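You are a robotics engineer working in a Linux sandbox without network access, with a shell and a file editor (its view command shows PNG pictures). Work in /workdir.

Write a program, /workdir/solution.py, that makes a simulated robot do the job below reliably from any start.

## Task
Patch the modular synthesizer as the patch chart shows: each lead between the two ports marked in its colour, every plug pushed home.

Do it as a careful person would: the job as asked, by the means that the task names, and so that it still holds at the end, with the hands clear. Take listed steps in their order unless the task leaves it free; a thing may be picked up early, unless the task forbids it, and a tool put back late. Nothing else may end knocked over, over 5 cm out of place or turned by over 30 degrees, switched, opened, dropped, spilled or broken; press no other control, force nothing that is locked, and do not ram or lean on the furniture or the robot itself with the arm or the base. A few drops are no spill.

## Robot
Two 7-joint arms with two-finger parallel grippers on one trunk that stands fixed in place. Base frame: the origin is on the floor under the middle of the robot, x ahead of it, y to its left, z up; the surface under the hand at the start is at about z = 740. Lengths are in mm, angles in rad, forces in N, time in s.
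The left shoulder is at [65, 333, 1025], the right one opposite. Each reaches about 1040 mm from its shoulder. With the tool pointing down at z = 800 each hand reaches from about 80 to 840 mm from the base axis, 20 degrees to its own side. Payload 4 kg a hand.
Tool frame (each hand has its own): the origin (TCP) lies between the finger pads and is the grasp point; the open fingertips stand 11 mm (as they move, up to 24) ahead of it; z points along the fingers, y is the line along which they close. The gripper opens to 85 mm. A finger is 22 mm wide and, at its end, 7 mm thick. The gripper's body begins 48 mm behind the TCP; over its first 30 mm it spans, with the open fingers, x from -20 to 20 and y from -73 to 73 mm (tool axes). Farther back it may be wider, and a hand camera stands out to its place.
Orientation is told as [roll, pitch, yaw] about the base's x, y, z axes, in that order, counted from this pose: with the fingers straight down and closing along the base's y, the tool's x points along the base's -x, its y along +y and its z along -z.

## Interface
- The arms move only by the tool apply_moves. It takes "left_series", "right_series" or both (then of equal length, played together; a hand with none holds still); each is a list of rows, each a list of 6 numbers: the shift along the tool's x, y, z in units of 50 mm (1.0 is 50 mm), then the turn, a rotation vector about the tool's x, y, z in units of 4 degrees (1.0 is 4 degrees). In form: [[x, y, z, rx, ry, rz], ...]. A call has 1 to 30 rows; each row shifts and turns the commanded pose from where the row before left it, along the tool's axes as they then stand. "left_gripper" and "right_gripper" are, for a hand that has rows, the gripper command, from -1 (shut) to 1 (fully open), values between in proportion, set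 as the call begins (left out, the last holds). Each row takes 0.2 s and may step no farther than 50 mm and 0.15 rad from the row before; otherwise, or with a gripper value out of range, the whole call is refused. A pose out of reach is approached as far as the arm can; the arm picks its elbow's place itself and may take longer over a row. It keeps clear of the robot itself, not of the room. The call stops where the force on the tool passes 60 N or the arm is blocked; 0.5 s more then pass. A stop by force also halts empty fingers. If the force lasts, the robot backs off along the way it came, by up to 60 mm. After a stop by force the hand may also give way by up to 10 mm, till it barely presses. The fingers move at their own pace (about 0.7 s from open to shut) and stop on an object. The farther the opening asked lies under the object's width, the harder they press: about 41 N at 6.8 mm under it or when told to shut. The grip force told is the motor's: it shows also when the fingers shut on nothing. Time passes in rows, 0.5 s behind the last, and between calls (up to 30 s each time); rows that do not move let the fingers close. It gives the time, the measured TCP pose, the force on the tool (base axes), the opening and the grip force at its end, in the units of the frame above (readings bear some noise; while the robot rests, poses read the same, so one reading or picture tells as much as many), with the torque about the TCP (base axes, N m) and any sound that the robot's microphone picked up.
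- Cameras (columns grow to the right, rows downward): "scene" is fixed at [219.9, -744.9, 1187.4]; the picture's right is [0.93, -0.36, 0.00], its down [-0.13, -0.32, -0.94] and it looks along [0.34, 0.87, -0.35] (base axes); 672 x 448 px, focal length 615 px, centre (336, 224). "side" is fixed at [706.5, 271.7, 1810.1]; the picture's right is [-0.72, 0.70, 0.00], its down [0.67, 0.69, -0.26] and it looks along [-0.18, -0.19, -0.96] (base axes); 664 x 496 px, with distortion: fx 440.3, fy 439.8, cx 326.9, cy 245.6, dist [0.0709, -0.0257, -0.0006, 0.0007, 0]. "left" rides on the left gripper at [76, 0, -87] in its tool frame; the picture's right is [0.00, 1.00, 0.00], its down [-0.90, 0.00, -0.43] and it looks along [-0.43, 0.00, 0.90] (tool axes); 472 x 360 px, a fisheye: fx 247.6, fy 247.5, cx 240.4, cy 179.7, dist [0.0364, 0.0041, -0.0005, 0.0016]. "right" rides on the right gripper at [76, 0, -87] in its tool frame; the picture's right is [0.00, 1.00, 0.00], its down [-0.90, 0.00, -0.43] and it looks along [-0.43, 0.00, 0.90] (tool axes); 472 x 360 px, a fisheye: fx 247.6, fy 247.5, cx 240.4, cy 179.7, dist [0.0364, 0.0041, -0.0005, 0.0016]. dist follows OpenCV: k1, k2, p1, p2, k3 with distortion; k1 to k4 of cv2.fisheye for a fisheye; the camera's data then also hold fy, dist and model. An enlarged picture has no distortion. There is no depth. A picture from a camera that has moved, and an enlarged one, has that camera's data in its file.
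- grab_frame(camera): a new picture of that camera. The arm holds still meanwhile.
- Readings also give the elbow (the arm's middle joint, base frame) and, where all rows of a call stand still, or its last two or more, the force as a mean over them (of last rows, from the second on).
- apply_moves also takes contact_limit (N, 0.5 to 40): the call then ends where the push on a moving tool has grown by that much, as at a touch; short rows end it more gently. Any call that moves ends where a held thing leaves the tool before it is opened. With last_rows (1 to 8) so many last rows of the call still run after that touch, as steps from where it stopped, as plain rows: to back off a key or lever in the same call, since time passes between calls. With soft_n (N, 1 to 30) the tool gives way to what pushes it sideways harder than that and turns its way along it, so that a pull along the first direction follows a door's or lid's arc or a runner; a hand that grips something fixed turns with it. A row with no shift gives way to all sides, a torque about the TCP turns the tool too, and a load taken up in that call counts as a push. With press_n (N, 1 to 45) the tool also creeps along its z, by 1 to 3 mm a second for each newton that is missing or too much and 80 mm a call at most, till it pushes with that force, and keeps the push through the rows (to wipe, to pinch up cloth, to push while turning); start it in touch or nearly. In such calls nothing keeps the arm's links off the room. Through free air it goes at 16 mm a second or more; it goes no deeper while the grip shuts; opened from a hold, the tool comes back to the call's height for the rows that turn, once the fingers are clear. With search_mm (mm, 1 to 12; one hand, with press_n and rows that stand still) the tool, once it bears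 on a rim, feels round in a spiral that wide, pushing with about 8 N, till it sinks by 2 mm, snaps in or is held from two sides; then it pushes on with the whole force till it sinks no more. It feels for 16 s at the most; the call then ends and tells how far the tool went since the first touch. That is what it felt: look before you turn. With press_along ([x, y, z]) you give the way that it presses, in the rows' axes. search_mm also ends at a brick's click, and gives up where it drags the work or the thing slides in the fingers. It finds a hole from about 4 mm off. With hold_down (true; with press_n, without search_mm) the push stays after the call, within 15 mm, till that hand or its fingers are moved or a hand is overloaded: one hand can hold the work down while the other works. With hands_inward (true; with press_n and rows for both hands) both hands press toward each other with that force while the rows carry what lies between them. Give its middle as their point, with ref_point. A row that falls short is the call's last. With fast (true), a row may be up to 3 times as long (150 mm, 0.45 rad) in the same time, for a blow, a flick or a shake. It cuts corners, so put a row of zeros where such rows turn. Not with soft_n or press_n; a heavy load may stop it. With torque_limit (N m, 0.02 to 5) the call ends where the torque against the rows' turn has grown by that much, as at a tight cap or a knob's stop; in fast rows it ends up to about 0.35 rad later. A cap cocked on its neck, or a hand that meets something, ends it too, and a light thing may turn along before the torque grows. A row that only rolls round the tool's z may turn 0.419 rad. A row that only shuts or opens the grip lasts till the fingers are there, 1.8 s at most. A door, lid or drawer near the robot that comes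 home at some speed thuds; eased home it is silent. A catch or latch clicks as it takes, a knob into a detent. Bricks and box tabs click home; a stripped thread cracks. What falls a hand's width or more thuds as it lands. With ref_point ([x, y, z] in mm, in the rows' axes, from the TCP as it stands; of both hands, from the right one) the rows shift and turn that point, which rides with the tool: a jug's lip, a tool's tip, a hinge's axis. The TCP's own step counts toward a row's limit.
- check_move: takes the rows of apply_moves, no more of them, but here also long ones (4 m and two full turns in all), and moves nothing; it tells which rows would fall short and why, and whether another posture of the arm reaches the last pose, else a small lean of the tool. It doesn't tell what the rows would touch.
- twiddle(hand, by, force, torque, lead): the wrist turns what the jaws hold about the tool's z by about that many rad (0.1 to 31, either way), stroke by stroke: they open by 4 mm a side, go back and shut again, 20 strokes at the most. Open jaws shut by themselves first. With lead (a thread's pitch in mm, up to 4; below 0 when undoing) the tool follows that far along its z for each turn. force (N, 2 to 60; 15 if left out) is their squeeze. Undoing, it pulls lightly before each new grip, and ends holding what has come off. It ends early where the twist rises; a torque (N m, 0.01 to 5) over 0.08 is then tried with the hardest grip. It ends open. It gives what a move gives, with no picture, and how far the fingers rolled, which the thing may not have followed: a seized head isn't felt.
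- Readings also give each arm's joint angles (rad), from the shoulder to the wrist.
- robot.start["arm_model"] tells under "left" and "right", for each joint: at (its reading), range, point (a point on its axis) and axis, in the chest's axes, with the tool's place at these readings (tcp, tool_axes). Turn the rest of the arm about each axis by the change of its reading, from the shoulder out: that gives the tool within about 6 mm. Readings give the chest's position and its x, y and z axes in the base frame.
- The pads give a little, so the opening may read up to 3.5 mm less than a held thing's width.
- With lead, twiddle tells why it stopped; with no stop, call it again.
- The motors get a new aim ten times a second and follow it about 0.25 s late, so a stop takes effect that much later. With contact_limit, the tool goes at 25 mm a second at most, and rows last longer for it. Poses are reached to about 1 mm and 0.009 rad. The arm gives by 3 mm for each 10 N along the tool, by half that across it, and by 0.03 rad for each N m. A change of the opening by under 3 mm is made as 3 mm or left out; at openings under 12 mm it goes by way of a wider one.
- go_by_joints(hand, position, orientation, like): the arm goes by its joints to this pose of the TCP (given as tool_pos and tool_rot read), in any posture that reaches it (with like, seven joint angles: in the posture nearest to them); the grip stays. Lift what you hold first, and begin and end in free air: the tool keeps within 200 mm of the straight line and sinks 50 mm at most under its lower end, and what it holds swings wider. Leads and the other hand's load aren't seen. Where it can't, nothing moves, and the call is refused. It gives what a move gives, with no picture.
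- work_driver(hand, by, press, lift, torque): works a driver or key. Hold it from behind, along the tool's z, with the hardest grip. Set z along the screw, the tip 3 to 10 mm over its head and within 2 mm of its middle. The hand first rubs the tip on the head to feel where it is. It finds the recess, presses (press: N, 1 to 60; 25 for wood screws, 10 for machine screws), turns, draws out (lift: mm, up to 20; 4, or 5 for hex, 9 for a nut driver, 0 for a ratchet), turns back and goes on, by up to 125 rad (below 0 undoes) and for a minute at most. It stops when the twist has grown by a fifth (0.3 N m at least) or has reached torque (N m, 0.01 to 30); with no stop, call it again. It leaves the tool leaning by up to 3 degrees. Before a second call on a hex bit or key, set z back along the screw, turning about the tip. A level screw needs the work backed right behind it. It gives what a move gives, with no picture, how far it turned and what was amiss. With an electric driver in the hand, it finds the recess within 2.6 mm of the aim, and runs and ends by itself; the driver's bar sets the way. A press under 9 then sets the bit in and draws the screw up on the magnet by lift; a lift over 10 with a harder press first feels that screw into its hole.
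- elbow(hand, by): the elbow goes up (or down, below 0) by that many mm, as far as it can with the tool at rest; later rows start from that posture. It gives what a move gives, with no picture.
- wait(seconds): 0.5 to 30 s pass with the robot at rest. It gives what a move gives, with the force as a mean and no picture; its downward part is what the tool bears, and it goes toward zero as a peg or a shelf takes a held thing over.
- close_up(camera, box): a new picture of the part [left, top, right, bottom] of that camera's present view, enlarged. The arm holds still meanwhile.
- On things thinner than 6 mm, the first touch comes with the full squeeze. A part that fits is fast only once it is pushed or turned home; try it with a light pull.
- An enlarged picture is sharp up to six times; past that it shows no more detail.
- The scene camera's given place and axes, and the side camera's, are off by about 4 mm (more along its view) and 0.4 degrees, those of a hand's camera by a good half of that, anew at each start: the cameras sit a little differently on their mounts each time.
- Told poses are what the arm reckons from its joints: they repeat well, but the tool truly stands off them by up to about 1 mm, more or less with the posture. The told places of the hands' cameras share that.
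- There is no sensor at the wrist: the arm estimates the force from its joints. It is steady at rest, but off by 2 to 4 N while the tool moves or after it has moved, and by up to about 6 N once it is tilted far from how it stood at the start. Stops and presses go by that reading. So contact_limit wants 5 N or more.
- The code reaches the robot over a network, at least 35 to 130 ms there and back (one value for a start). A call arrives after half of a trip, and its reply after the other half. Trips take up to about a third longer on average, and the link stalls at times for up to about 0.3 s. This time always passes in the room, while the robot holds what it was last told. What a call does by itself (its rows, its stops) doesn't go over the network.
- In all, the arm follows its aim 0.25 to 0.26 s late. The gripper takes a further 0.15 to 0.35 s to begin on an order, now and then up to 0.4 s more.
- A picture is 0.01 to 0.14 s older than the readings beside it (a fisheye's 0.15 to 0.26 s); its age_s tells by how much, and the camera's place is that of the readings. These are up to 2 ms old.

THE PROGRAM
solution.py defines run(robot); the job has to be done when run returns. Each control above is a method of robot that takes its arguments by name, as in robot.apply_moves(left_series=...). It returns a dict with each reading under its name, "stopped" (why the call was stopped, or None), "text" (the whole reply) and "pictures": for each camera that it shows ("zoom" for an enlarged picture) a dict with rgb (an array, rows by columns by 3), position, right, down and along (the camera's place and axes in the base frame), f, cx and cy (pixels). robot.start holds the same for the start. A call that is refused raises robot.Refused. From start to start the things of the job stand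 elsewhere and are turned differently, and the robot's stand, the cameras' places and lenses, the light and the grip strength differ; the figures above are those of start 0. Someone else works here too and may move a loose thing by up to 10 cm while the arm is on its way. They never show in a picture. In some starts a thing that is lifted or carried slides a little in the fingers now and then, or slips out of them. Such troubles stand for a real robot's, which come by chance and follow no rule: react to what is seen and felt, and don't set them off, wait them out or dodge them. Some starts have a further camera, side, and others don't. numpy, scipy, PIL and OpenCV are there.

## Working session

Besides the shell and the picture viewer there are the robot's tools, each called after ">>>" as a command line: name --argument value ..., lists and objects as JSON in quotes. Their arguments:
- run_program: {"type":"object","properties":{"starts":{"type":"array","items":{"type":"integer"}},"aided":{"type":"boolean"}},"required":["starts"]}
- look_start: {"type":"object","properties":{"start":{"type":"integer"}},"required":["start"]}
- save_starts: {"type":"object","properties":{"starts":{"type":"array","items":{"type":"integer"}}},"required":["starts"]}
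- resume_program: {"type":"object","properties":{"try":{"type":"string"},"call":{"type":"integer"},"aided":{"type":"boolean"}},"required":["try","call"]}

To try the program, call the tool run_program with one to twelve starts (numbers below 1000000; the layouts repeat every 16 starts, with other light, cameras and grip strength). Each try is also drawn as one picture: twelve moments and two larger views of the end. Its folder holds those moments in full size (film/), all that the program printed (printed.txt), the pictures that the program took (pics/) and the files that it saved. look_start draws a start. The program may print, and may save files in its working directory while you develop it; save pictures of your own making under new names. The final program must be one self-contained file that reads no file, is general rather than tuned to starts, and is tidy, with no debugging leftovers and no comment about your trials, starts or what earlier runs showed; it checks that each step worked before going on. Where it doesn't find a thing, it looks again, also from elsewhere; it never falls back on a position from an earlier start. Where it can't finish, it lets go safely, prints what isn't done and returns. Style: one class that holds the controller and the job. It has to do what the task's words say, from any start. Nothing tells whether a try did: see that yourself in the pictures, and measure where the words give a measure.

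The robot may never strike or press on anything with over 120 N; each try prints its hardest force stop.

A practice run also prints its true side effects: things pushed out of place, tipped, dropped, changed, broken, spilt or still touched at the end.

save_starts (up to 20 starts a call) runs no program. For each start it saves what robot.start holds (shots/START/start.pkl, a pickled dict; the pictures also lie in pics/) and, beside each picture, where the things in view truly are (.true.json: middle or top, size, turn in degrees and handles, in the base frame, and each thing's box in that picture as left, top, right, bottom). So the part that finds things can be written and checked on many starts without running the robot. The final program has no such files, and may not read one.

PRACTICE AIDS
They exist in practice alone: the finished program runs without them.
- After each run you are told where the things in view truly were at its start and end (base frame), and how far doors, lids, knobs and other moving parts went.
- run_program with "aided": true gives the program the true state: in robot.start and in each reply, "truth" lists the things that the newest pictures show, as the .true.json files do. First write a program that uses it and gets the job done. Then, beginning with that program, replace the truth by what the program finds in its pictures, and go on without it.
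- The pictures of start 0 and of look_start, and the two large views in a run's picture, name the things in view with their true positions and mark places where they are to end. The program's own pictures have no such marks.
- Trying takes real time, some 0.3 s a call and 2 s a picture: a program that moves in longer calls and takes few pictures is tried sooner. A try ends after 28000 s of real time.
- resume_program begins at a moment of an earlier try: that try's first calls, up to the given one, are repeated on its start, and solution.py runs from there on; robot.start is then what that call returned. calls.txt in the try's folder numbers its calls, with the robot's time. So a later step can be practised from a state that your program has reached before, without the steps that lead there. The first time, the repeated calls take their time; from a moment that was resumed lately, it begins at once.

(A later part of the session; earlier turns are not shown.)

```bash
cd /workdir && sed -n 400,880p main.py
```

```text
        return self.pose(hand)[1][2, 2] < -0.85

    def parked(self, hand):
        """The pose of a hand that is out of the way: up and to its own side."""
        y = self.wall - WRIST_ROOM - 85 if hand == "left" else -265.0
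        return np.array([450.0, y, 1070.0]), pointing(-80 * SIDE[hand], 80)

    def wayside(self, hand, place):
        """A pose between a place and the parked one, so that the hand turns and tilts one after the other."""
        middle = (place + self.parked(hand)[0]) / 2
        room = (self.wall - WRIST_ROOM - 25 - middle[1]) / 250 if hand == "left" else 1.0
        return middle, pointing(-SIDE[hand] * math.degrees(math.asin(np.clip(room, 0, 0.85))), SLOPE)

    def park(self, hand):
        self.back_out(hand)
        if self.pose(hand)[0][2] < 1015 and not self.points_down(hand):
            self.glide({hand: self.wayside(hand, self.pose(hand)[0])})
        if max(apart(self.pose(hand), self.parked(hand))) > 10:
            self.swing(hand, *self.parked(hand))

    # --------------------------------------------------------------- cameras

    def look(self, hand, pixels=None, margin=10):
        """A picture from a hand's camera, enlarged on these pixels of its view if any are given."""
        if pixels is None:
            picture = self.robot.grab_frame(camera=hand)["pictures"][hand]
        else:
            size = np.array(self.lens[hand][0]["rgb"].shape[1::-1])
            low = np.clip(pixels.min(0) - margin, size * [0.1, 0.0], size * 0.9 - 70)
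            high = np.clip(pixels.max(0) + margin, low + 70, size * 0.9)
            picture = self.robot.close_up(camera=hand, box=[int(v) for v in (*low, *high)])["pictures"]["zoom"]
        return {**picture, "position": picture["position"] + self.pose(hand)[1] @ self.camera_shift[hand]}

    def zoom(self, hand, points, margin=6):
        """A picture from a hand's camera, enlarged on these points."""
        (place, axes), (lens, (lens_place, lens_axes)) = self.pose(hand), self.lens[hand]
        return self.look(hand, project(lens, lens_place + (points - place) @ axes @ lens_axes.T), margin)

    def calibrate(self, hand):
        """Find how the camera sits on its mount, from the outline of the open fingertips."""
        place, axes = self.pose(hand)
        half = self.state[hand + "_width"] / 2
        outline, outward = [], []
        for s in (-1, 1):
            for a, b, normal in (([8.1, s * (half + 1.5), 11.6], [8.1, s * (half + 5.5), 11.6], UP),
                                 ([6.1, s * half, 11.6], [-9.3, s * half, 11.6], [0, -s, 0]),
                                 ([-11.3, s * half, 8.6], [-11.3, s * half, -12], [0, -s, 0])):
                outline.append(place + np.linspace(a, b, 8) @ axes.T)
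                outward.append(axes @ normal)
        outline = np.array(outline)
        picture = self.zoom(hand, outline.reshape(-1, 3), margin=16)
        grey = cv2.GaussianBlur(picture["rgb"].astype(np.float32).mean(2), (0, 0), 0.8)
        pixels = project(picture, outline)
        normals = unit(pixels[:, -1] - pixels[:, 0])[:, ::-1] * [-1, 1]
        normals *= np.sign(((project(picture, outline[:, 0] + outward) - pixels[:, 0]) * normals).sum(1))[:, None]
        shift = np.zeros(3)
        for reach in (26, 8):
            across = np.arange(-reach, reach, 0.25)
            probes = project(picture, outline - shift)[:, :, None] + across[:, None] * normals[:, None, None]
            steepest = np.gradient(sample(grey, probes), axis=2).argmax(2)
            edges = np.take_along_axis(probes, steepest[..., None, None], 2)[:, :, 0]
            fit = least_squares(lambda x: ((project(picture, outline - x) - edges) * normals[:, None]).sum(2).ravel(),
                                shift, loss="cauchy", f_scale=reach / 8)
            shift = fit.x
        if np.mean(abs(fit.fun) < 2) < 0.75 or np.linalg.norm(shift) > 12:
            return False
        self.camera_shift[hand] += axes.T @ shift
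        return True

    # ------------------------------------------------------- panel and chart

    def on_panel(self, points, panel=None):
        origin, axes = panel or self.panel
        return origin + np.asarray(points, float) @ axes.T

    def in_panel(self, points):
        return (np.asarray(points, float) - self.panel[0]) @ self.panel[1]

    def panel_yaw(self):
        return math.degrees(math.atan2(self.panel[1][1, 1], self.panel[1][0, 1]))

    @staticmethod
    def corners(extent):
        return np.array([[u, v, 0.0] for u in extent[:2] for v in extent[2:]])

    @staticmethod
    def panel_sketch(scale):
        """How the panel roughly looks: a light field with dark jacks, labels and knobs in a dark case."""
        u, v, _ = np.moveaxis(plane_grid(np.zeros(3), np.eye(3), CASE, scale), -1, 0)
        sketch = ((u > FIELD[0]) & (u < FIELD[1]) & (v > FIELD[2]) & (v < FIELD[3])).astype(np.float32)
        across = u % 48 - 24
        sketch[np.hypot(across, v - KNOBS[0, 1]) < 9] = 0
        sketch[(abs(across) < 13) & (abs(v - 51) < 4)] = 0.6
        for row in (-33, 0, 33):
            sketch[np.hypot(across, v - row) < 5] = 0.5
            sketch[(abs(across) < 11) & (abs(v - row + 11.5) < 3)] = 0.65
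        return sketch

    def spot_panel(self, picture):
        """Where in a picture the panel roughly lies, or None."""
        sketch, extent, scale = self.panel_sketch(2.0), (-420, 420, -300, 300), 2.0
        middle = np.array([630.0, picture["position"][1], TABLE_GUESS + PANEL_HEIGHT])
        best, panel = 0.5, None
        for yaw in np.arange(-45, 46, 2.5):
            axes = np.column_stack([heading(yaw - 90), heading(yaw), UP])
            grid = plane_grid(middle, axes, extent, scale)
            view = np.log(rectify(picture, grid).mean(2) + 30)
            score, (x, y) = peak(cv2.matchTemplate(view, sketch, cv2.TM_CCOEFF_NORMED))
            if score > best:
                best, panel = score, (grid[round(y), round(x)] - axes @ [CASE[0], CASE[3], 0], axes)
        return panel

    def fit_panel(self, picture, panel, marks, seen_at):
        """The panel's pose that shows its marks where they were seen, and how far off each one stays."""
        pixels = project(picture, self.on_panel(seen_at, panel))
        pixel_size = np.linalg.norm(panel[0] - picture["position"]) / picture["f"]

        def moved(x):
            return panel[0] + x[:3], cv2.Rodrigues(x[3:] / 100)[0] @ panel[1]

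        def misfit(x):
            errors = (project(picture, self.on_panel(marks, moved(x))) - pixels) * pixel_size
            return np.r_[errors.ravel(), moved(x)[1][:2, 2] * 20]

        fit = least_squares(misfit, np.zeros(6), loss="soft_l1", f_scale=0.3)
        return moved(fit.x), np.hypot(*fit.fun[:-2].reshape(-1, 2).T)

    def fit_jacks(self, picture, panel):
        """The panel's pose from the rings of its empty jacks, or None."""
        scale, marks = 0.4, np.array(list(JACKS.values()))
        radius = np.hypot(*np.mgrid[-20:21, -20:21]) * scale
        for reach in (15, 6, 5):
            view = np.log(rectify(picture, plane_grid(*panel, CASE, scale)).mean(2) + 12)
            rings = 0
            for ring in (2, 3, 4.2, 5.4):
                band = np.exp(-(radius - ring) ** 2 / 0.72)
                kernel = band * (radius - np.average(radius, weights=band))
                rings = rings + cv2.filter2D(view, -1, kernel / abs(kernel).sum()) ** 2
            seen_at = []
            for u, v, _ in marks:
                corner = np.round(np.array([u - CASE[0], CASE[3] - v]) / scale).astype(int) - reach
                x, y = corner + peak(rings[corner[1]:, corner[0]:][:2 * reach + 1, :2 * reach + 1])[1]
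                seen_at.append([CASE[0] + x * scale, CASE[3] - y * scale, 0])
            panel, errors = self.fit_panel(picture, panel, marks, seen_at)
        return panel if np.sum(errors < 0.6) >= 15 else None

    @staticmethod
    def ink(picture, panel, margin):
        """The panel's print as seen from above, free of shadows and of coloured cables."""
        extent = np.array(CASE) + MAP_SCALE * margin * np.array([-1, 1, -1, 1])
        _, saturation, value = balanced_hsv(rectify(picture, plane_grid(*panel, extent, MAP_SCALE)))
        darkness = np.clip(1 - value / surround(value, 5 / MAP_SCALE), 0, 0.5) * (saturation < 0.42) * (value > 8)
        return cv2.GaussianBlur(darkness, (0, 0), 1.0)

    def match_panel(self, picture, panel, reach):
        """The panel's pose from its labels, as far as they show between the cables, or None."""
        labels = [jack + [0, -10, 0] for jack in JACKS.values()] + [[u, 51, 0] for u in KNOBS[:, 0]]
        wide, high = 34, 14
        for margin in (int(reach / MAP_SCALE), 7):
            view = self.ink(picture, panel, margin)
            marks, scores = [], []
            for u, v, _ in labels:
                x, y = round((u - CASE[0]) / MAP_SCALE), round((CASE[3] - v) / MAP_SCALE)
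                window = view[y - high:y + high + 1 + 2 * margin, x - wide:x + wide + 1 + 2 * margin]
                patch = self.panel_map[y - high:y + high + 1, x - wide:x + wide + 1]
                scores.append(cv2.matchTemplate(window + 0.01 * self.random.random(window.shape, np.float32),
                                                patch, cv2.TM_CCOEFF_NORMED))
                marks.append([u, v, 0.0])
            votes = sum(cv2.dilate(np.maximum(s, 0) ** 3, np.ones((5, 5))) for s in scores)
            low = np.maximum(np.round(peak(votes)[1]).astype(int) - 7, 0)
            peaks = [peak(s[low[1]:low[1] + 15, low[0]:low[0] + 15]) for s in scores]
            good = np.array([score > 0.6 for score, _ in peaks])
            if good.sum() < 5:
                return None
            shifts = np.array([[*((low + place - margin) * MAP_SCALE * [1, -1]), 0] for _, place in peaks])
            panel, errors = self.fit_panel(picture, panel, np.array(marks)[good], (marks + shifts)[good])
        return panel if np.sum(errors < 0.6) >= max(5, 0.6 * len(errors)) else None

    def chart_diagrams(self, picture):
        """Every framed drawing of the panel in a picture: its corners and a straightened view."""
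        value = picture["rgb"].astype(np.float32).max(2)
        dark = value < 0.6 * surround(cv2.GaussianBlur(value, (0, 0), 1), 21)
        outlines, family = cv2.findContours(dark.astype(np.uint8), cv2.RETR_CCOMP, cv2.CHAIN_APPROX_SIMPLE)
        holes = {}
        for outline, links in zip(outlines, family[0] if outlines else []):
            if links[3] >= 0 and cv2.contourArea(outline) > 300:
                holes.setdefault(links[3], []).append(outline)
        size = plane_grid(np.zeros(3), np.eye(3), CASE, 0.5).shape[1::-1]
        field = (self.corners(FIELD)[[1, 3, 2, 0], :2] - [CASE[0], CASE[3]]) * [2, -2]
        for parts in holes.values():
            hull = cv2.convexHull(np.vstack(parts))
            quad = cv2.approxPolyDP(hull, 0.03 * cv2.arcLength(hull, True), True)[:, 0].astype(np.float32)
            if len(quad) == 4 and cv2.contourArea(quad) > 4000:
                quad = quad[np.argsort(np.arctan2(*(quad - quad.mean(0)).T[::-1]))]
                mapping = cv2.getPerspectiveTransform(quad, field.astype(np.float32))
                yield quad, cv2.warpPerspective(picture["rgb"], mapping, size)

    @staticmethod
    def chart_marks(view):
        """The pair of jacks that a straightened diagram marks in each colour, or None if it is unclear."""
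        hue, saturation, value = balanced_hsv(view)
        grid = plane_grid(np.zeros(3), np.eye(3), CASE, 0.5)
        marks = {}
        for jack, place in JACKS.items():
            radius = np.linalg.norm(grid - place, axis=2)
            dot, paper = (radius > 2.5) & (radius < 4.2), (radius > 8) & (radius < 16)
            if np.median(saturation[dot]) > 0.35:
                tint = np.degrees(np.angle(np.exp(1j * np.radians(hue[dot])).mean()))
                colour = min(HUES, key=lambda name: abs((tint - HUES[name][0] + 180) % 360 - 180))
                marks.setdefault(colour, []).append(jack)
            elif np.median(value[dot]) < 0.45 * np.median(value[paper]):
                marks.setdefault("black", []).append(jack)
        return marks if marks and all(len(pair) == 2 for pair in marks.values()) else None

    # ----------------------------------------------------------------- plugs

    @staticmethod
    def colour_map(picture, colour, near):
        """How much each pixel looks like a lead of this colour that is about at the point near."""
        if "hsv" not in picture:
            picture["hsv"] = balanced_hsv(picture["rgb"])
        hue, saturation, value = picture["hsv"]
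        pixels_per_mm = picture["f"] / np.linalg.norm(near - picture["position"])
        if colour == "black":
            value = value / surround(value, 24 * pixels_per_mm)
            likeness = np.clip((0.82 - value) / 0.3, 0, 1) * np.clip((0.2 - saturation * value) / 0.08, 0, 1)
        else:
            off = ((hue - HUES[colour][0] + 180) % 360 - 180) / HUES[colour][1]
            tint = saturation * np.exp(-off ** 4)
            purest = cv2.dilate(cv2.blur(tint, (2, 2)), np.ones((int(10 * pixels_per_mm) | 1,) * 2))
            likeness = np.clip((tint / np.maximum(purest, 0.45) - 0.3) / 0.45, 0, 1)
        return cv2.GaussianBlur(likeness.astype(np.float32), (0, 0), 0.6 * pixels_per_mm)

    @staticmethod
    def plug_scores(views, places, axes):
        """How well plugs at these poses fit the views (picture, colour map): 1 at best."""
        probes = [(t, s * o, 0, w) for s in (-1, 1) for t in (-10, -6, -2, 2, 6, 10) for o, w in ((3.5, 1), (5.6, -1))]
        probes += [(t, s * o, rim, w) for s in (-1, 1) for t, o, rim, w in (
            (11, 2.8, 3.3, 1.5), (13.3, 3.0, 3.3, -1.5), (-16, 2.2, 0, 0.7), (-17, 4.8, 0, -0.7),
            (-22, 0.8, 0, 0.7), (-22, 3.8, 0, -0.7), (-29, 0, 0, 0.7), (33, 0, 0, -0.7))]
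        along, across, rim, weight = np.array(probes).T
        total = 0
        for picture, likeness in views:
            sight = unit(places - picture["position"])
            sideways = unit(np.cross(axes, sight))
            edge = np.cross(sideways, axes) * -np.sign((sight * axes).sum(1))[:, None]
            points = (places[:, None] + along[:, None] * axes[:, None] + across[:, None] * sideways[:, None]
                      + rim[:, None] * edge[:, None])
            total = total + sample(likeness, project(picture, points)) @ weight
        return total / len(views) / weight[weight > 0].sum()

    def refine_plug(self, views, place, axis, free):
        """The best-fitting plug pose near this one; free masks the base axes along which it may change."""
        for spread in (2.0, 1.3, 0.9, 0.6, 0.4, 0.25, 0.15, 0.1):
            places = place + spread * self.random.normal(size=(250, 3)) * free
            axes = unit(axis + spread * 0.06 * self.random.normal(size=(250, 3)) * free)
            best = np.argsort(-self.plug_scores(views, places, axes))[:8]
            place, axis = places[best].mean(0), unit(axes[best].mean(0))
        return self.plug_scores(views, place[None], axis[None])[0], place, axis

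    def best_plugs(self, views, places, axes, free, count):
        """Up to count distinct plugs, from every pairing of these places and axes, the best first."""
        places = places[np.all([sample(m, project(p, places)) > 0.55 for p, m in views], axis=0)]
        places = places[self.random.permutation(len(places))[:6000]]
        if not len(places):
            return []
        scores = np.array([self.plug_scores(views, places, np.tile(axis, (len(places), 1))) for axis in axes])
        found = []
        for _ in range(count + 3):
            k, i = np.unravel_index(scores.argmax(), scores.shape)
            if scores[k, i] < 0.25:
                break
            found.append(self.refine_plug(views, places[i], axes[k], free))
            scores[:, np.linalg.norm(places - places[i], axis=1) < 12] = 0
        plugs = []
        for plug in sorted(found, key=lambda f: -f[0]):
            if all(np.linalg.norm(plug[1] - other[1]) > 14 for other in plugs):
                plugs.append(plug)
        return plugs[:count]

    @staticmethod
    def trace_cable(picture, likeness, place, axis, steps):
        """The way of the cable over the table from a lying plug, in steps of 5 mm, and how clearly each step shows."""
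        ways, bearings, scores = (place - 25 * axis)[None, None], np.arctan2([-axis[1]], [-axis[0]]), np.zeros((1, 0))
        for _ in range(steps):
            bearings = (bearings[:, None] + np.radians([-20, -8, 0, 8, 20])).ravel()
            ahead = np.column_stack([np.cos(bearings), np.sin(bearings), 0 * bearings])
            ways, scores = np.repeat(ways, 5, axis=0), np.repeat(scores, 5, axis=0)
            ends = ways[:, -1] + 5 * ahead
            on, *beside = (sample(likeness, project(picture, ends + s * np.cross(ahead, UP))) for s in (0, -5, 5))
            ways, scores = np.hstack([ways, ends[:, None]]), np.column_stack([scores, on - np.maximum(*beside)])
            keep = np.argsort(-scores.sum(1))[:80]
            ways, bearings, scores = ways[keep], bearings[keep], scores[keep]
        return ways[0, 1:], scores[0]

    def lying_plugs(self, picture, colour, middle, reach, least):
        """The plugs of this colour that lie within reach of the point middle and fit this well, the clearest first."""
        middle = np.r_[middle[:2], self.table + BARREL_RADIUS]
        places = plane_grid(middle, np.eye(3), (-reach, reach, -reach, reach), 2.0).reshape(-1, 3)
        eye = picture["position"]
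        in_view = ((places - eye) @ (picture["down"] - 0.15 * picture["along"]) < 0) & (places[:, 1] < self.wall)
        in_view &= ~hides(self.panel, CASE, eye, places) & ~hides(self.card, CARD, eye, places)
        view = picture, self.colour_map(picture, colour, middle)
        plugs = self.best_plugs([view], places[in_view], [heading(a) for a in range(0, 360, 10)], np.array([1, 1, 0]), 4)
        enlarged = picture.get("model") != "fisheye"

        def is_plug(score, place, axis):
            barrel = [place + t * axis + s * np.cross(axis, UP) for t in (-8, -4, 0, 4, 8) for s in (-3, 3)]
            if score < least or enlarged and sample(view[1], project(picture, barrel)).mean() < 0.87:
                return False
            return self.trace_cable(*view, place, axis, 7 if enlarged else 20)[1].mean() > 0.3

        return [plug for plug in plugs if is_plug(*plug)][:2]

    # ---------------------------------------------------------------- survey

    def unfold(self):
        """Bring both arms into their working posture and find how their cameras sit."""
        down = pointing(180, 90)
        self.move_together({"left": ([450, 300, 1080], down), "right": ([450, -150, 1080], down)})
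        for hand in ("right", "left"):
            for x, y in ((380, 150), (350, 110), (410, 200)):
                self.swing(hand, [x, SIDE[hand] * y, 980], pointing(-80 * SIDE[hand], 45))
                if self.calibrate(hand):
                    break

    def find_panel(self):
        """Measure the panel and keep a map of its print."""
        self.swing("right", [400, -260, 1050], pointing(80, 80))
        for x, y in ((480, 210), (480, 40), (540, 270), (420, 130)):
            self.glide({"left": ([x, y, 1000], pointing(-35, 50))})
            rough = self.spot_panel(self.look("left"))
            if rough:
                self.glide({"left": (rough[0] + [-105, 65, 195], pointing(-30, 56))})
                rough = self.spot_panel(self.look("left"))
            if rough:
                picture = self.zoom("left", self.on_panel(self.corners(CASE), rough))
                self.panel = self.fit_jacks(picture, rough)
                if self.panel:
                    self.panel_map = self.ink(picture, self.panel, 0)
                    self.table, self.wall = self.panel[0][2] - PANEL_HEIGHT, self.panel[0][1] + WALL_GUESS
                    return
        raise RuntimeError("the synthesizer was not found")

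    def find_card(self, views):
        """Measure the card that the chart is on, from the corners of its diagram in these views (picture, corners)."""
        def card(x):
            return x[:3], x[5] * np.column_stack([heading(x[3] - 90), pointing(x[3], -x[4])[:, [2, 0]]])

        def misfit(x):
            diagram = self.on_panel(self.corners(FIELD)[[1, 3, 2, 0]], card(x))
            errors = [project(picture, diagram) - quad for picture, quad in views]
            return np.r_[np.ravel(errors), (self.on_panel(self.corners(CARD)[0], card(x))[2] - self.table) / 3]

        self.card = card(least_squares(misfit, [*(self.panel[0] + [250, 0, 100]), 0, 60, 1.2]).x)

    def read_chart(self):
        """The pair of jacks for each colour, as two looks at the chart agree on it."""
        readings = []
        for x, y, azimuth in ((-40, 130, -28), (-20, 100, -24), (-60, 120, -35), (-30, 40, -15), (-30, -20, -5)):
            self.glide({"left": (self.panel[0] + [x, y, 220], pointing(azimuth, 28))})
            for rough, _ in self.chart_diagrams(self.look("left")):
                picture = self.look("left", rough)
                for quad, view in self.chart_diagrams(picture):
                    marks = self.chart_marks(view)
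                    readings.append((marks, (picture, quad)))
                    views = [view for other, view in readings if other == marks]
                    if marks and len(views) > 1:
                        self.find_card(views)
                        return marks
        raise RuntimeError("the chart could not be read")

    def find_wall(self, picture):
        """Measure where the wall stands, from the dark line at its foot."""
        middle = np.array([picture["position"][0], self.panel[0][1], self.table])
        grid = plane_grid(middle, np.eye(3), (-300, 300, 320, 480), 1.0)
        view = np.log(rectify(picture, grid).mean(2) + 5)
        darkness = np.percentile(surround(view, 15) - 1 - view, 30, axis=1)
        if darkness.max() > 0.05:
            self.wall = grid[darkness.argmax(), 0, 1]

    def look_for(self, colours):
        """Look down on the table from one place after another till these leads are sighted."""
        x, y, _ = self.panel[0]
        left = self.wall - WRIST_ROOM - 35
        lookouts = [("left", x - 20, left, -90), ("right", x - 20, y - 265, 90), ("left", 400, 130, -90),
                    ("right", 400, -120, 90), ("left", x + 80, left - 15, 90), ("right", x + 60, y - 280, -90),
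                    ("left", 420, left - 15, 90), ("right", 400, 0, -90)]
        for hand in SIDE:
            self.park(hand)
        for number, (hand, x, y, azimuth) in enumerate(lookouts):
            self.park(OTHER[hand])
            place = np.array([x, y, 1020.0])
            self.swing(hand, place, self.within_reach(hand, place, pointing(azimuth, 90)))
            picture = self.look(hand)
            if number == 0:
                self.find_wall(picture)
            for colour in [colour for colour in colours if colour not in self.sighted]:
                for _, place, _ in self.lying_plugs(picture, colour, self.pose(hand)[0], 290, 0.45):
                    if all(np.linalg.norm(place - known) > 20 for known, _ in self.sighted.get(colour, [])):
                        close_up = self.zoom(hand, around(place, [80, 80, 0]))
                        for _, *plug in self.lying_plugs(close_up, colour, place, 60, 0.62 - 0.02 * self.failures):
                            self.sighted.setdefault(colour, []).append(plug)
            if all(colour in self.sighted for colour in colours):
                return

    # -------------------------------------------------------------- planning

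    def at_jack(self, jack, azimuth, back=0.0, up=0.0):
        """The tool's pose with its plug home in a jack, or this far behind and above that."""
        bearing = self.panel_yaw() + azimuth
        axes = pointing(bearing, SLOPE)
        return self.on_panel(JACKS[jack]) + (SEATED + up) * UP - back * heading(bearing) - axes @ PLUG_IN_TOOL, axes

    @staticmethod
    @functools.lru_cache(maxsize=None)
    def crowding(jack, azimuth, other):
        """How much a hand that comes to a jack from this side meets the plug in another one, or the knobs."""
        axes, heights = pointing(90 + azimuth, SLOPE), np.arange(10.0, 130.0, 10.0)
        points, weights = (KNOBS, 1.0) if other is None else (JACKS[other] + heights[:, None] * UP, (30 / (heights + 10)) ** 2)
        way = [JACKS[jack] + (SEATED + up) * UP - back * heading(90 + azimuth) for back, up in ((0, 0), (0, 22), (30, 40), (70, 75))]
        gaps = np.min([gripper_gap((points - plug) @ axes + PLUG_IN_TOOL) for plug in way], axis=0)
        return float(np.sum(weights * np.maximum(0, 14 - gaps) ** 2))

    def approaches(self, hand, jack, leading):
        """The sides from which a hand may come to a jack, each with how awkward it is for the arm."""
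        costs = {}
        for inward in range(-15, 41, 5) if leading else range(-40, 101, 5):
            azimuth = -SIDE[hand] * inward
            wrist = self.wrist_offset(hand, *self.at_jack(jack, azimuth))
            costs[azimuth] = (0.02 * (inward - 10) ** 2 + 3 * max(0, WRIST_NEAR + 10 - np.linalg.norm(wrist)) ** 2
                              + max(0, np.linalg.norm(wrist) - WRIST_FAR) ** 2
                              + max(0, (wrist + self.shoulder(hand))[1] + WRIST_ROOM - self.wall) ** 2)
        return costs

    def best_approach(self, costs, jack, taken):
        """The least cost of coming to a jack past the plugs in the taken ones, and the side for it."""
        return min((cost + sum(self.crowding(jack, azimuth, other) for other in [None, *taken]), azimuth)
                   for azimuth, cost in costs.items())

    def plan_order(self, chart):
        """The order of the leads in which the seated plugs are least in the way of the later ones."""
        sides = {jack: self.approaches(hand, jack, hand == "left")
                 for pair in chart.values() for hand, jack in zip(SIDE, pair)}

        @functools.lru_cache(maxsize=None)
        def rest(done):
            taken, plans = [jack for colour in done for jack in chart[colour]], []
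            for colour in sorted(set(chart) - done):
                first, second = chart[colour]
                cost, order = rest(done | {colour})
                plans.append((cost + self.best_approach(sides[first], first, taken)[0]
                              + self.best_approach(sides[second], second, taken + [first])[0], [colour] + order))
            return min(plans, default=(0.0, []))

        return rest(frozenset())[1]

    # ---------------------------------------------------------- taking a lead

    def nearer_hand(self, place):
        return "left" if self.in_panel(place)[0] < 0 else "right"

    def shunned(self, place):
        """How much a place on the table is to be avoided: under the patched leads, where a grasp failed, or far off."""
        u, v, _ = self.in_panel(place)
        under_leads = bool(self.seated) and abs(u) < CASE[1] + 15 and v > 0
        return 6 * under_leads + 6 * sum(np.linalg.norm(place - missed) < 12 for missed in self.missed) + place[0] / 1000

    def grasp_pose(self, hand, place, axis, draw=None):
        """The handiest lean of the tool over a lying plug, or over a cable that is to be drawn some way: how
        awkward it is, and the tool's pose."""
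        radius, way = (BARREL_RADIUS, np.zeros((1, 3))) if draw is None else (CABLE_RADIUS, np.outer([0, 1], draw))
        plugs = [JACKS[jack] + height * UP for jack in self.seated for height in (20, 40, 60)]
        solid = np.vstack([*plane_grid(*self.panel, CASE, 6.0), *plane_grid(*self.card, CARD, 6.0),
                           self.on_panel([*KNOBS, *plugs])])
        solid = solid[np.linalg.norm((solid - place)[:, :2], axis=1) < 220]
        leans = []
        for pitch, roll in itertools.product(range(-24, 25, 8), range(-20, 21, 2)):
            axes = turn(np.cross(axis, UP), pitch) @ turn(axis, roll) @ from_above(axis)
            tools = place - (26 - radius) * axes[:, 2] + way
            raised_finger = (2 + 12 / radius) * abs(math.sin(math.radians(roll)))
```

```bash
cd /workdir && sed -n 880,1400p main.py
```

```text
            raised_finger = (2 + 12 / radius) * abs(math.sin(math.radians(roll)))
            reach = np.linalg.norm(self.wrist_offset(hand, tools, axes), axis=1)
            stretch = max(0, reach.max() - WRIST_FAR, WRIST_NEAR - reach.min())
            leans.append((25 * (1 + axes[2, 2]) + 15 * max(0, raised_finger - 0.5) ** 2 + stretch ** 2 / 8, tools, axes))
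        best = math.inf, None
        for cost, tools, axes in sorted(leans, key=lambda lean: lean[0]):
            if cost < best[0]:
                leftmost = max((GRIPPER_CORNERS @ axes[1]).max(), 0.7 * WRIST_ROOM - WRIST_BACK * axes[1, 2])
                gap = min(gripper_gap((solid - tools[:, None]) @ axes).min(initial=99),
                          self.wall - tools[:, 1].max() - leftmost)
                best = min(best, (cost + max(0, 14 - gap) ** 2 / 8, (tools[0], axes)), key=lambda option: option[0])
        return best

    def choose_grasp(self, hand, colour, middle, close):
        """Look at a lying lead, from high up or close by, and choose how to take it: by a plug if that is handy,
        else by the cable behind a plug, to draw that plug into the open."""
        reach = 20 if close else 100
        picture = self.zoom(hand, around(middle, [reach + 45, reach + 45, 0]))
        plugs = self.lying_plugs(picture, colour, middle, reach, 0.52 if close else 0.45)
        if not plugs:
            raise RuntimeError(f"the {colour} lead is no longer where it was")
        likeness = {each: self.colour_map(picture, each, middle) for each in [*HUES, "black"]}
        others = np.max([image for each, image in likeness.items() if each != colour], axis=0)
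        along, beside = np.meshgrid(np.arange(-13, 14, 2.0), np.r_[-19:-4:2.0, 5:20:2.0])

        def rated(plug, place, axis, draw=None, extra=0.0):
            awkward, pose = self.grasp_pose(hand, place, axis, draw)
            pixels = project(picture, place + along[..., None] * axis + beside[..., None] * np.cross(axis, UP))
            clutter = np.maximum(sample(others, pixels), sample(likeness[colour], pixels) * (abs(beside) > 6)).mean()
            cost = awkward + extra + self.shunned(place) + min(25, 400 * clutter ** 2) + 20 * max(0, 0.6 - plug[0])
            return Grasp(awkward > 20 + 4 * self.failures, cost, plug[1:], place, pose, draw)

        grasps = [rated(plug, *plug[1:]) for plug in plugs]
        if not close and min(grasp.cost for grasp in grasps) > DRAW_COST:
            for plug in plugs:
                way, scores = self.trace_cable(picture, likeness[colour], *plug[1:], 19)
                for k in range(3, 16, 3):
                    if scores[k - 2:k + 3].min() > 0.45 and scores[:k].mean() > 0.35:
                        place = way[k - 1:k + 2].mean(0) + (CABLE_RADIUS - BARREL_RADIUS) * UP
                        axis = unit(way[k - 3] - way[k + 3])
                        grasps += [rated(plug, place, axis, turn(UP, veer) @ axis * -60, DRAW_COST + k / 6 + abs(veer) / 20)
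                                   for veer in (0, -50, 50)]
        return min(grasps, key=lambda grasp: grasp[:2])

    def overhead(self, hand, place, axes):
        """A pose high over a place on the table, turned as these axes are."""
        high = np.array([place[0], min(place[1], self.wall - WRIST_ROOM - 30), 1030.0])
        return high, self.within_reach(hand, high, from_above(-axes[:, 0]))

    def fly_to_lead(self, colour):
        """Bring the nearer hand high over the handier plug of a lying lead; gives the hand and that plug's place."""
        if colour not in self.sighted:
            self.look_for([colour])
        if colour not in self.sighted:
            raise RuntimeError(f"the {colour} lead was not found on the table")
        place, axis = min(self.sighted.pop(colour), key=lambda plug: self.shunned(plug[0])
                          + min(10, self.grasp_pose(self.nearer_hand(plug[0]), *plug)[0]))
        hand = self.nearer_hand(place)
        self.park(OTHER[hand])
        if not self.points_down(hand):
            self.park(hand)
        self.swing(hand, *self.overhead(hand, place, from_above(axis)))
        return hand, place

    def sweep_from_wall(self, hand, colour, place, axis):
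        """Draw the cable behind a plug away from the wall, with shut fingers that go down where it leaves them room."""
        high = np.array([np.clip(place[0] - 80 * axis[0], 400, 750), self.wall - WRIST_ROOM - 35, 1020.0])
        self.swing(hand, high, self.within_reach(hand, high, pointing(-90, 90)))
        picture = self.zoom(hand, around(place - 80 * axis, [110, 70, 0]))
        way, scores = self.trace_cable(picture, self.colour_map(picture, colour, place), place, axis, 30)
        room = minimum_filter1d(np.clip(self.wall - way[:, 1], 0, 22) * (scores > 0.1), 5)
        x = np.clip(way[:, 0], 400, 840)
        x = x[np.argmax(room - abs(x - way[:, 0]) - abs(np.arange(len(way)) - 9) / 5)]
        start, inward = np.array([x, self.wall - 40, self.table + 50]), heading(-90)
        upright = self.within_reach(hand, start + 100 * inward, pointing(180, 90))
        axes = turn([1, 0, 0], 35) @ upright
        self.way_out[hand] = [self.overhead(hand, start, upright)]
        self.swing(hand, *self.way_out[hand][0])
        self.move(hand, start + 30 * inward + 60 * UP, axes, opening=0)
        self.way_out[hand].append((start + 100 * inward + 60 * UP, upright))
        for aside in (0, -35, 35):
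            self.move(hand, start + [aside, 0, 0], axes, step=15)
            self.feel(hand, -inward, 35)
            self.move(hand, self.pose(hand)[0] + 2 * inward, axes)
            if self.touch_down(hand, 1.5) < 2.5:
                break
        self.move(hand, self.pose(hand)[0] + 60 * inward, axes, step=6)
        self.move(hand, self.pose(hand)[0] + 55 * inward, turn([1, 0, 0], 10) @ upright, step=6)

    def draw_out(self, hand, draw):
        """Pinch the cable between the fingers and draw it along the table, so that its plug follows."""
        self.grip(hand, 0)
        place, axes = self.pose(hand)
        self.way_out[hand][-1] = place + draw + 60 * UP, axes
        self.move(hand, place + draw + 3 * UP, axes, step=8)
        self.grip(hand, 18)

    def pick_up(self, colour):
        """Take a lying lead by a plug and lift it, or else bring that plug to where it can be taken."""
        hand, place = self.fly_to_lead(colour)
        grasp = self.choose_grasp(hand, colour, place, close=False)
        self.missed.append(grasp.place)
        if grasp.barred:
            if grasp.place[1] > self.wall - 70:
                self.sweep_from_wall(hand, colour, *grasp.plug)
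            raise RuntimeError(f"the {colour} lead lay out of the fingers' reach")
        tool, axes = grasp.pose
        self.way_out[hand] = [self.overhead(hand, tool, axes)]
        if apart(self.pose(hand), grasp.pose)[1] > 40:
            self.swing(hand, *self.way_out[hand][0])
        hover = tool - 100 * axes[:, 2]
        hover[1] = min(hover[1], tool[1])
        self.move(hand, hover, self.within_reach(hand, hover, axes), opening=18)
        if grasp.draw is None:
            grasp = self.choose_grasp(hand, colour, grasp.place, close=True)
            if max(apart((tool, axes), grasp.pose)) > 40:
                raise RuntimeError(f"the {colour} lead does not lie still")
            tool, axes = grasp.pose
        self.way_out[hand].append((tool + 60 * UP, axes))
        self.move(hand, tool + 50 * UP, axes, step=25)
        if self.touch_down(hand, max(0.5, 2.2 - 12 * math.hypot(*axes[:2, 2])) if grasp.draw is None else 0.5) > 6:
            raise RuntimeError(f"the fingers came down on something beside the {colour} lead")
        if grasp.draw is None:
            self.take(hand, "across", f"the {colour} plug on the table")
            self.missed.clear()
            self.lift(hand)
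        else:
            self.draw_out(hand, grasp.draw)
            self.sighted[colour] = [(grasp.plug[0] + grasp.draw, grasp.plug[1])]

    def lift(self, hand):
        """Lift a lead off the table till its other plug dangles, and bring it round before the synthesizer."""
        high, upright = self.way_out[hand].pop(0)
        self.move(hand, *self.way_out[hand].pop(), step=12)
        u, v, _ = self.in_panel(high)
        if v > CASE[2]:
            high = self.on_panel([-SIDE[hand] * max(abs(u), CASE[1] + 55), v, 0])
        high[2] = self.presenting(hand)[0][2]
        self.move(hand, high, self.within_reach(hand, high, upright), step=30)
        self.swing(hand, [HANDOVER[0] + 20, np.clip(high[1], -150, self.parked("left")[0][1]), high[2]],
                   from_above(-upright[:, 0]))

    def lay_down(self, hand, colour):
        """Lay the lead that dangles from a hand out on the free table, and let go of it."""
        side, down = SIDE[hand], pointing(-90 * SIDE[hand], 90)
        nearest = min([place[0] for plugs in self.sighted.values() for place, _ in plugs], default=math.inf)
        x = np.clip(nearest - 55, HANDOVER[0] - 55, HANDOVER[0] + 10) - 30 * (self.laid_down % 2)
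        self.park(OTHER[hand])
        self.present(hand)
        self.glide({hand: ([x, -60 * side, self.table + 350], down)})
        self.glide({hand: ([x, 140 * side, self.table + 70], down)})
        self.way_out[hand] = [([x, 140 * side, 1030.0], down)]
        self.touch_down(hand, 2.0)
        self.grip(hand, 21)
        self.laid_down += 1
        self.sighted[colour] = [(np.array([x, 140 * side, self.table + BARREL_RADIUS]), heading(90 * side))]
        self.back_out(hand)

    def presenting(self, hand):
        """The pose in which a hand lets the other plug of its lead dangle at the handover place."""
        side = SIDE[hand]
        if self.hold[hand] != "across":
            return HANDOVER + [0, 58 * side, 210], pointing(-90 * side, SLOPE)
        return HANDOVER + [0, 85 * side, 300], pointing(-90 * side, 90)

    def present(self, hand):
        """Bring the lead that dangles from a hand to the handover place."""
        if self.hold[hand] != "across":
            self.glide({hand: self.presenting(hand)})
        elif not self.is_at(hand, *self.presenting(hand)):
            self.swing(hand, *self.presenting(hand))

    def dangling_plug(self, hand, colour):
        """Look at the dangling plug from two sides; gives its place, its axis and the views."""
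        side = SIDE[hand]
        level = pointing(-90 * side, SLOPE)
        for distance, reach in ((90, 45), (140, 90)):
            views = []
            for aside in (-0.5, 0.5):
                self.move(hand, HANDOVER + [aside * distance, side * (distance + 13), 5], level, opening=40)
                picture = self.zoom(hand, around(HANDOVER, [reach, reach * 0.4, reach]))
                views.append((picture, self.colour_map(picture, colour, HANDOVER)))
            span = np.arange(-reach, reach, 2.5)
            places = HANDOVER + np.stack(np.meshgrid(span, span, span), -1).reshape(-1, 3)
            axes = [-UP] + [unit(lean * heading(azimuth) - UP) for lean in (0.25, 0.6) for azimuth in range(0, 360, 45)]
            plugs = self.best_plugs(views, places, axes, np.ones(3), 1)
            if plugs and plugs[0][0] > 0.55 and plugs[0][2][2] < -0.75:
                return *plugs[0][1:], views
        raise RuntimeError(f"no {colour} plug was seen dangling")

    def take_dangling(self, hand, colour):
        """Take the plug that dangles from the other hand, so that it stands tip down in the fingers."""
        side, holder = SIDE[hand], OTHER[hand]
        level = pointing(-90 * side, SLOPE)
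        if self.pose(hand)[0][2] > HANDOVER[2] + 80 or not self.faces_inward(hand):
            self.park(hand)
            self.present(holder)
            self.swing(hand, HANDOVER + [0, 145 * side, 70], level)
        self.present(holder)
        place, axis, views = self.dangling_plug(hand, colour)

        def grasp(back):
            axes = Rotation.align_vectors([axis], [-UP])[0].as_matrix() @ level
            return place - axes @ (PLUG_IN_TOOL + [0, 0, back]), axes

        self.move(hand, *grasp(40), step=30)
        picture = self.zoom(hand, around(place, [25, 15, 35]))
        views.append((picture, self.colour_map(picture, colour, place)))
        score, place, axis = self.refine_plug(views, place, axis, np.ones(3))
        if score < 0.55:
            raise RuntimeError(f"the {colour} plug does not hang still")
        self.way_out[hand] = [grasp(60)]
        self.move(hand, *grasp(0), step=12)
        self.take(hand, "upright", f"the dangling {colour} plug")
        self.way_out[hand].clear()

    def faces_inward(self, hand):
        """Whether a hand stands as for a handover, and not as for the panel."""
        return self.pose(hand)[1][:, 1] @ pointing(-90 * SIDE[hand], 0)[:, 1] > 0.9 and self.pose(hand)[0][0] < 460

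    @staticmethod
    def gathered():
        """The poses of both hands between the handover place and the panel."""
        return {hand: (HANDOVER + [50, 75 * side, 90], pointing(-55 * side, SLOPE)) for hand, side in SIDE.items()}

    def let_dangle(self, hand):
        """Lower this hand's end of the lead under the other hand and let it go, to take its plug anew."""
        side, holder = SIDE[hand], OTHER[hand]
        place, axes = self.presenting(holder)
        if not self.faces_inward(holder):
            self.glide(self.gathered())
        self.move_together({holder: (place - 70 * UP, axes),
                            hand: (HANDOVER + [0, 125 * side, 150], pointing(-90 * side, 50))}, step=30)
        self.move_together({holder: (place, axes),
                            hand: (HANDOVER + [0, 28 * side, 16], pointing(-90 * side, 28))}, step=30)
        self.grip(hand, 40)
        self.move(hand, HANDOVER + [0, 105 * side, 25], pointing(-90 * side, SLOPE), step=25)
        self.call("wait", seconds=1.5)

    # -------------------------------------------------------------- plugging

    def register(self, hand, jack):
        """Measure the panel anew with this hand's camera, which also shows whether it has been moved."""
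        near = np.array([place for place in JACKS.values() if abs(place[0] - JACKS[jack][0]) < 150])
        picture = self.zoom(hand, self.on_panel(np.vstack([near + [-22, -18, 0], near + [22, 25, 0]])))
        panel = self.match_panel(picture, self.panel, 14)
        if not panel:
            rough = self.spot_panel(self.look(hand))
            panel = rough and self.match_panel(self.zoom(hand, self.on_panel(self.corners(FIELD), rough)), rough, 14)
        if not panel:
            return None
        shift = np.linalg.norm(self.on_panel(JACKS[jack], panel) - self.on_panel(JACKS[jack]))
        self.panel = panel
        return shift

    def line_up(self, hand, jack):
        """Bring a hand before a jack, with the other one beside it if it holds the other plug; gives the side."""
        side, other = SIDE[hand], OTHER[hand]
        leading = bool(self.hold[other])
        if not leading:
            self.park(other)
        elif self.faces_inward(hand) and self.faces_inward(other):
            self.move_together(self.gathered(), step=30)
        for higher in (0, 0, 35, 70, 0):
            azimuth = self.best_approach(self.approaches(hand, jack, leading), jack, set(self.seated) - {jack})[1]
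            targets = {hand: self.at_jack(jack, azimuth, 70, 75 + higher)}
            if leading:
                bearing = self.panel_yaw() + azimuth
                targets[other] = (targets[hand][0] + 165 * heading(bearing - 72 * side),
                                  pointing(bearing + 35 * side, SLOPE))
            if self.points_down(hand):
                self.glide({hand: self.wayside(hand, targets[hand][0])})
            self.glide(targets)
            shift = self.register(hand, jack)
            if shift is not None and shift < 12:
                self.glide({hand: self.at_jack(jack, azimuth, 30, 40)})
                self.way_out[hand] = [self.at_jack(jack, azimuth, 30, 40)]
                return azimuth
        raise RuntimeError("the panel could not be made out")

    def held_ahead(self, hand, colour):
        """How far the held plug stands ahead of its usual place, from the rim of its barrel against the light panel."""
        place, axes = self.pose(hand)
        ahead, rim = unit(axes[:, 2] * [1, 1, 0]), place + axes @ (0.4 * PLUG_IN_TOOL + 0.6 * PIN_IN_TOOL)
        offsets, bearings = np.arange(-12, 12.1, 0.25), np.radians(np.linspace(-45, 45, 10))
        arc = rim + BARREL_RADIUS * (np.outer(np.sin(bearings), axes[:, 1]) - np.outer(np.cos(bearings), ahead))
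        picture = self.zoom(hand, around(rim, 25))
        likeness = self.colour_map(picture, colour, rim)
        paleness = np.log(cv2.GaussianBlur(picture["rgb"].astype(np.float32), (0, 0), 1.2).min(2) + 20)

        def on_arc(image, farther):
            return sample(image, project(picture, arc + (offsets[:, None, None] + farther) * ahead))

        scores = (np.median(on_arc(paleness, -0.7) - on_arc(paleness, 0.7), axis=1)
                  * np.minimum(1, 2 * on_arc(likeness, 7).mean(1)) * (1 - on_arc(likeness, -2).mean(1)))
        return offsets[scores.argmax()] if scores.max() > 0.35 else 0.0

    def press(self, hand, rows, force, **options):
        """Push the held plug down while the rows run; tells whether it snapped home. If so, the hand goes on
        bearing on it, so that it cannot draw the plug up again before it lets go."""
        axes = self.pose(hand)[1]
        reply = self.call("apply_moves", **{hand + "_series": rows}, press_n=force, press_along=(axes.T @ -UP).tolist(),
                          **options)
        if "snap" not in reply["text"]:
            return False
        self.move(hand, reply[hand + "_tool_pos"] + axes @ (GIVE * (axes.T @ -UP)) * BEARING, step=3)
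        return True

    def rock(self, hand, angle, force):
        """Push a plug that binds in its jack while rocking it about its pin; tells whether it snapped home."""
        phase = np.linspace(0, 2 * math.pi, 25)[:, None]
        level = np.cross([0, 1, 0], unit(PIN_IN_TOOL - PLUG_IN_TOOL))
        turns = np.diff(angle * (np.sin(phase) * [0, 1, 0] + 0.4 * np.sin(2 * phase) * level), axis=0) / 4
        rows = np.pad(turns, ((3, 2), (3, 0))).tolist()
        return self.press(hand, rows, force, ref_point=PIN_IN_TOOL.tolist())

    def seat(self, hand, jack, colour, azimuth):
        """Feel the held plug into its jack and push it home, leant a little against the way that the wrist gives."""
        self.move(hand, *self.at_jack(jack, azimuth, 0, 40), step=15)
        ahead = self.held_ahead(hand, colour)
        place, axes = self.at_jack(jack, azimuth, ahead, PIN + 8)
        leant = turn(np.cross(UP, axes[:, 2]), 1.5) @ axes
        self.way_out[hand].append((place + 6 * UP, axes))
        self.move(hand, place + (axes - leant) @ PIN_IN_TOOL, leant, step=15)
        if self.press(hand, [[0.0] * 6] * 5, 30, search_mm=8 if self.failures else 5):
            return True
        in_jack = self.pose(hand)[0][2] < place[2] - PIN
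        return in_jack and (self.rock(hand, 4, 22) or self.rock(hand, 8, 30))

    def standing(self, picture, jack, colour):
        """How well a plug of this colour fits a picture if it stands in this jack, how far it is short of home,
        and how much of its colour shows there."""
        rises = np.arange(-3.0, PIN, 0.5)
        places = self.on_panel(JACKS[jack] + (SEATED + rises[:, None]) * UP)
        likeness = self.colour_map(picture, colour, places[0])
        scores = self.plug_scores([(picture, likeness)], places, np.tile(-UP, (len(rises), 1)))
        return scores.max(), rises[scores.argmax()], sample(likeness, project(picture, places - 6 * UP)).mean()

    def judge(self, jack, fits):
        """Note a plug that is out of its jack or short of home, by how it fits several pictures."""
        scores, rises, colours = np.array(fits).T
        if scores.max() < 0.3 and np.median(colours) < 0.36:
            del self.seated[jack]
        elif scores.max() > 0.55 and rises[scores > 0.45].min() > 4:
            self.proud[jack] = rises[scores.argmax()]

    def plug_in(self, hand, jack, colour):
        """Push the plug that a hand holds upright home in a jack, let go, and see that it stands there."""
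        azimuth = self.line_up(hand, jack)
        if not self.seat(hand, jack, colour, azimuth):
            if self.failures:
                self.hold[hand] = "askew"
            raise RuntimeError(f"the {colour} plug did not go home")
        self.way_out[hand].pop()
        self.seated[jack] = colour
        self.grip(hand, 20)
        self.back_out(hand)
        fits = []
        for back, up in ((70, 75), (45, 110), (90, 50)):
            self.glide({hand: self.at_jack(jack, azimuth, back, up)})
            fits.append(self.standing(self.zoom(hand, around(self.on_panel(JACKS[jack] + 20 * UP), [30, 30, 25])), jack, colour))
            if fits[-1][0] > 0.4 and fits[-1][1] < 3:
                return
        self.judge(jack, fits)
        if jack not in self.seated or jack in self.proud:
            raise RuntimeError(f"the {colour} plug does not stand home in its jack")

    def unplug(self, jack):
        """Take a plug out of its jack with a free hand."""
        taken = set(self.seated) - {jack}
        hand = min((each for each in SIDE if not self.hold[each]),
                   key=lambda each: self.best_approach(self.approaches(each, jack, False), jack, taken)[0])
        azimuth = self.line_up(hand, jack)
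        self.grip(hand, 24)
        self.move(hand, *self.at_jack(jack, azimuth, 0, self.proud.pop(jack, 0.0)), step=10)
        self.take(hand, "upright", f"the {self.seated[jack]} plug in the jack")
        del self.seated[jack]
        self.move(hand, *self.at_jack(jack, azimuth, 0, PIN + 10), step=5)
        self.back_out(hand)

    def inspect(self):
        """Look over the patched panel from several sides, and judge every plug."""
        fits = {jack: [] for jack in self.seated}
        for hand in SIDE:
            self.park(hand)
        for hand, x, y, azimuth, slope in (("right", -140, -120, 42, 46), ("right", -70, -180, 70, 46),
                                           ("left", -130, 110, -42, 48), ("left", -70, 130, -65, 58)):
            self.park(OTHER[hand])
            self.glide({hand: (self.panel[0] + [x, y, 170], pointing(azimuth, slope))})
            picture = self.zoom(hand, self.on_panel(np.vstack([self.corners(FIELD), self.corners(FIELD) + 30 * UP])))
            self.panel = self.match_panel(picture, self.panel, 14) or self.panel
            for jack, colour in self.seated.items():
                fits[jack].append(self.standing(picture, jack, colour))
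        for jack in fits:
            self.judge(jack, fits[jack])

    # ------------------------------------------------------------------- job

    def is_patched(self, pair):
        return all(jack in self.seated and jack not in self.proud for jack in pair)

    def next_step(self, colour, pair):
        """Do what the state of this lead calls for."""
        for hand in SIDE:
            self.back_out(hand)
        holding = [hand for hand in SIDE if self.hold[hand]]
        unready = [hand for hold in ("across", "askew") for hand in holding if self.hold[hand] == hold]
        jacks = [jack for jack in pair if jack not in self.seated]
        proud = [jack for jack in pair if jack in self.proud]
        if proud:
            self.unplug(proud[0])
        elif len(holding) == len(jacks) and not unready:
            self.plug_in(holding[0], jacks[0], colour)
        elif len(jacks) == 1:
            self.unplug(*set(pair) - set(jacks))
        elif len(holding) == 2:
            self.let_dangle(unready[0])
        elif holding and self.failures < 3:
            self.take_dangling(OTHER[holding[0]], colour)
        elif holding:
            self.lay_down(holding[0], colour)
        else:
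            self.pick_up(colour)

    def let_go(self, colour, pair):
        """Set down whatever the hands hold of a lead that could not be patched."""
        for hand in SIDE:
            self.back_out(hand)
        if all(self.hold.values()):
            self.let_dangle("left")
        for hand in [hand for hand in SIDE if self.hold[hand]]:
            seated = [jack for jack in pair if jack in self.seated]
            if seated:
                front = self.on_panel([JACKS[seated[0]][0] - 40 * SIDE[hand], CASE[2] - 50, 0])
                self.glide({hand: (front + 70 * UP, self.pose(hand)[1])})
                self.way_out[hand] = [self.pose(hand)]
                self.move(hand, front, step=15)
                self.grip(hand, 30)
            else:
                self.lay_down(hand, colour)

    def attempt(self, step, *arguments):
        """Do a step; tells whether it went through, and prints why not."""
        try:
            step(*arguments)
        except (RuntimeError, self.robot.Refused) as trouble:
            print(f"Trouble: {trouble}.")
            return False
        return True

    def patch(self, colour, pair):
        """Put one lead between its two jacks, trying again after each step that goes wrong."""
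        self.failures = 0
        for _ in range(32):
            if self.is_patched(pair) or self.failures > 5:
                break
            self.failures = 0 if self.attempt(self.next_step, colour, pair) else self.failures + 1
        if not any(self.attempt(self.let_go, colour, pair) for _ in range(2)):
            for hand in SIDE:
                self.attempt(self.grip, hand, 30)

    def survey(self):
        """Find the panel, read the chart and sight the leads."""
        self.find_panel()
        self.chart = self.read_chart()
        self.look_for(list(self.chart))

    def work(self):
        self.attempt(self.unfold)
        any(self.attempt(self.survey) for _ in range(3))
        if not self.chart:
            print("Not done: no lead is patched.")
            return
        order = undone = self.plan_order(self.chart)
        for _ in range(3):
            for colour in undone:
                self.patch(colour, self.chart[colour])
            self.attempt(self.inspect)
            undone = [colour for colour in order if not self.is_patched(self.chart[colour])]
            if not undone:
                break
        for hand in SIDE:
            self.attempt(self.park, hand)
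        print(f"Not done, these leads are not patched: {', '.join(undone)}." if undone else "All leads are patched.")


def run(robot):
    Patcher(robot).work()
```

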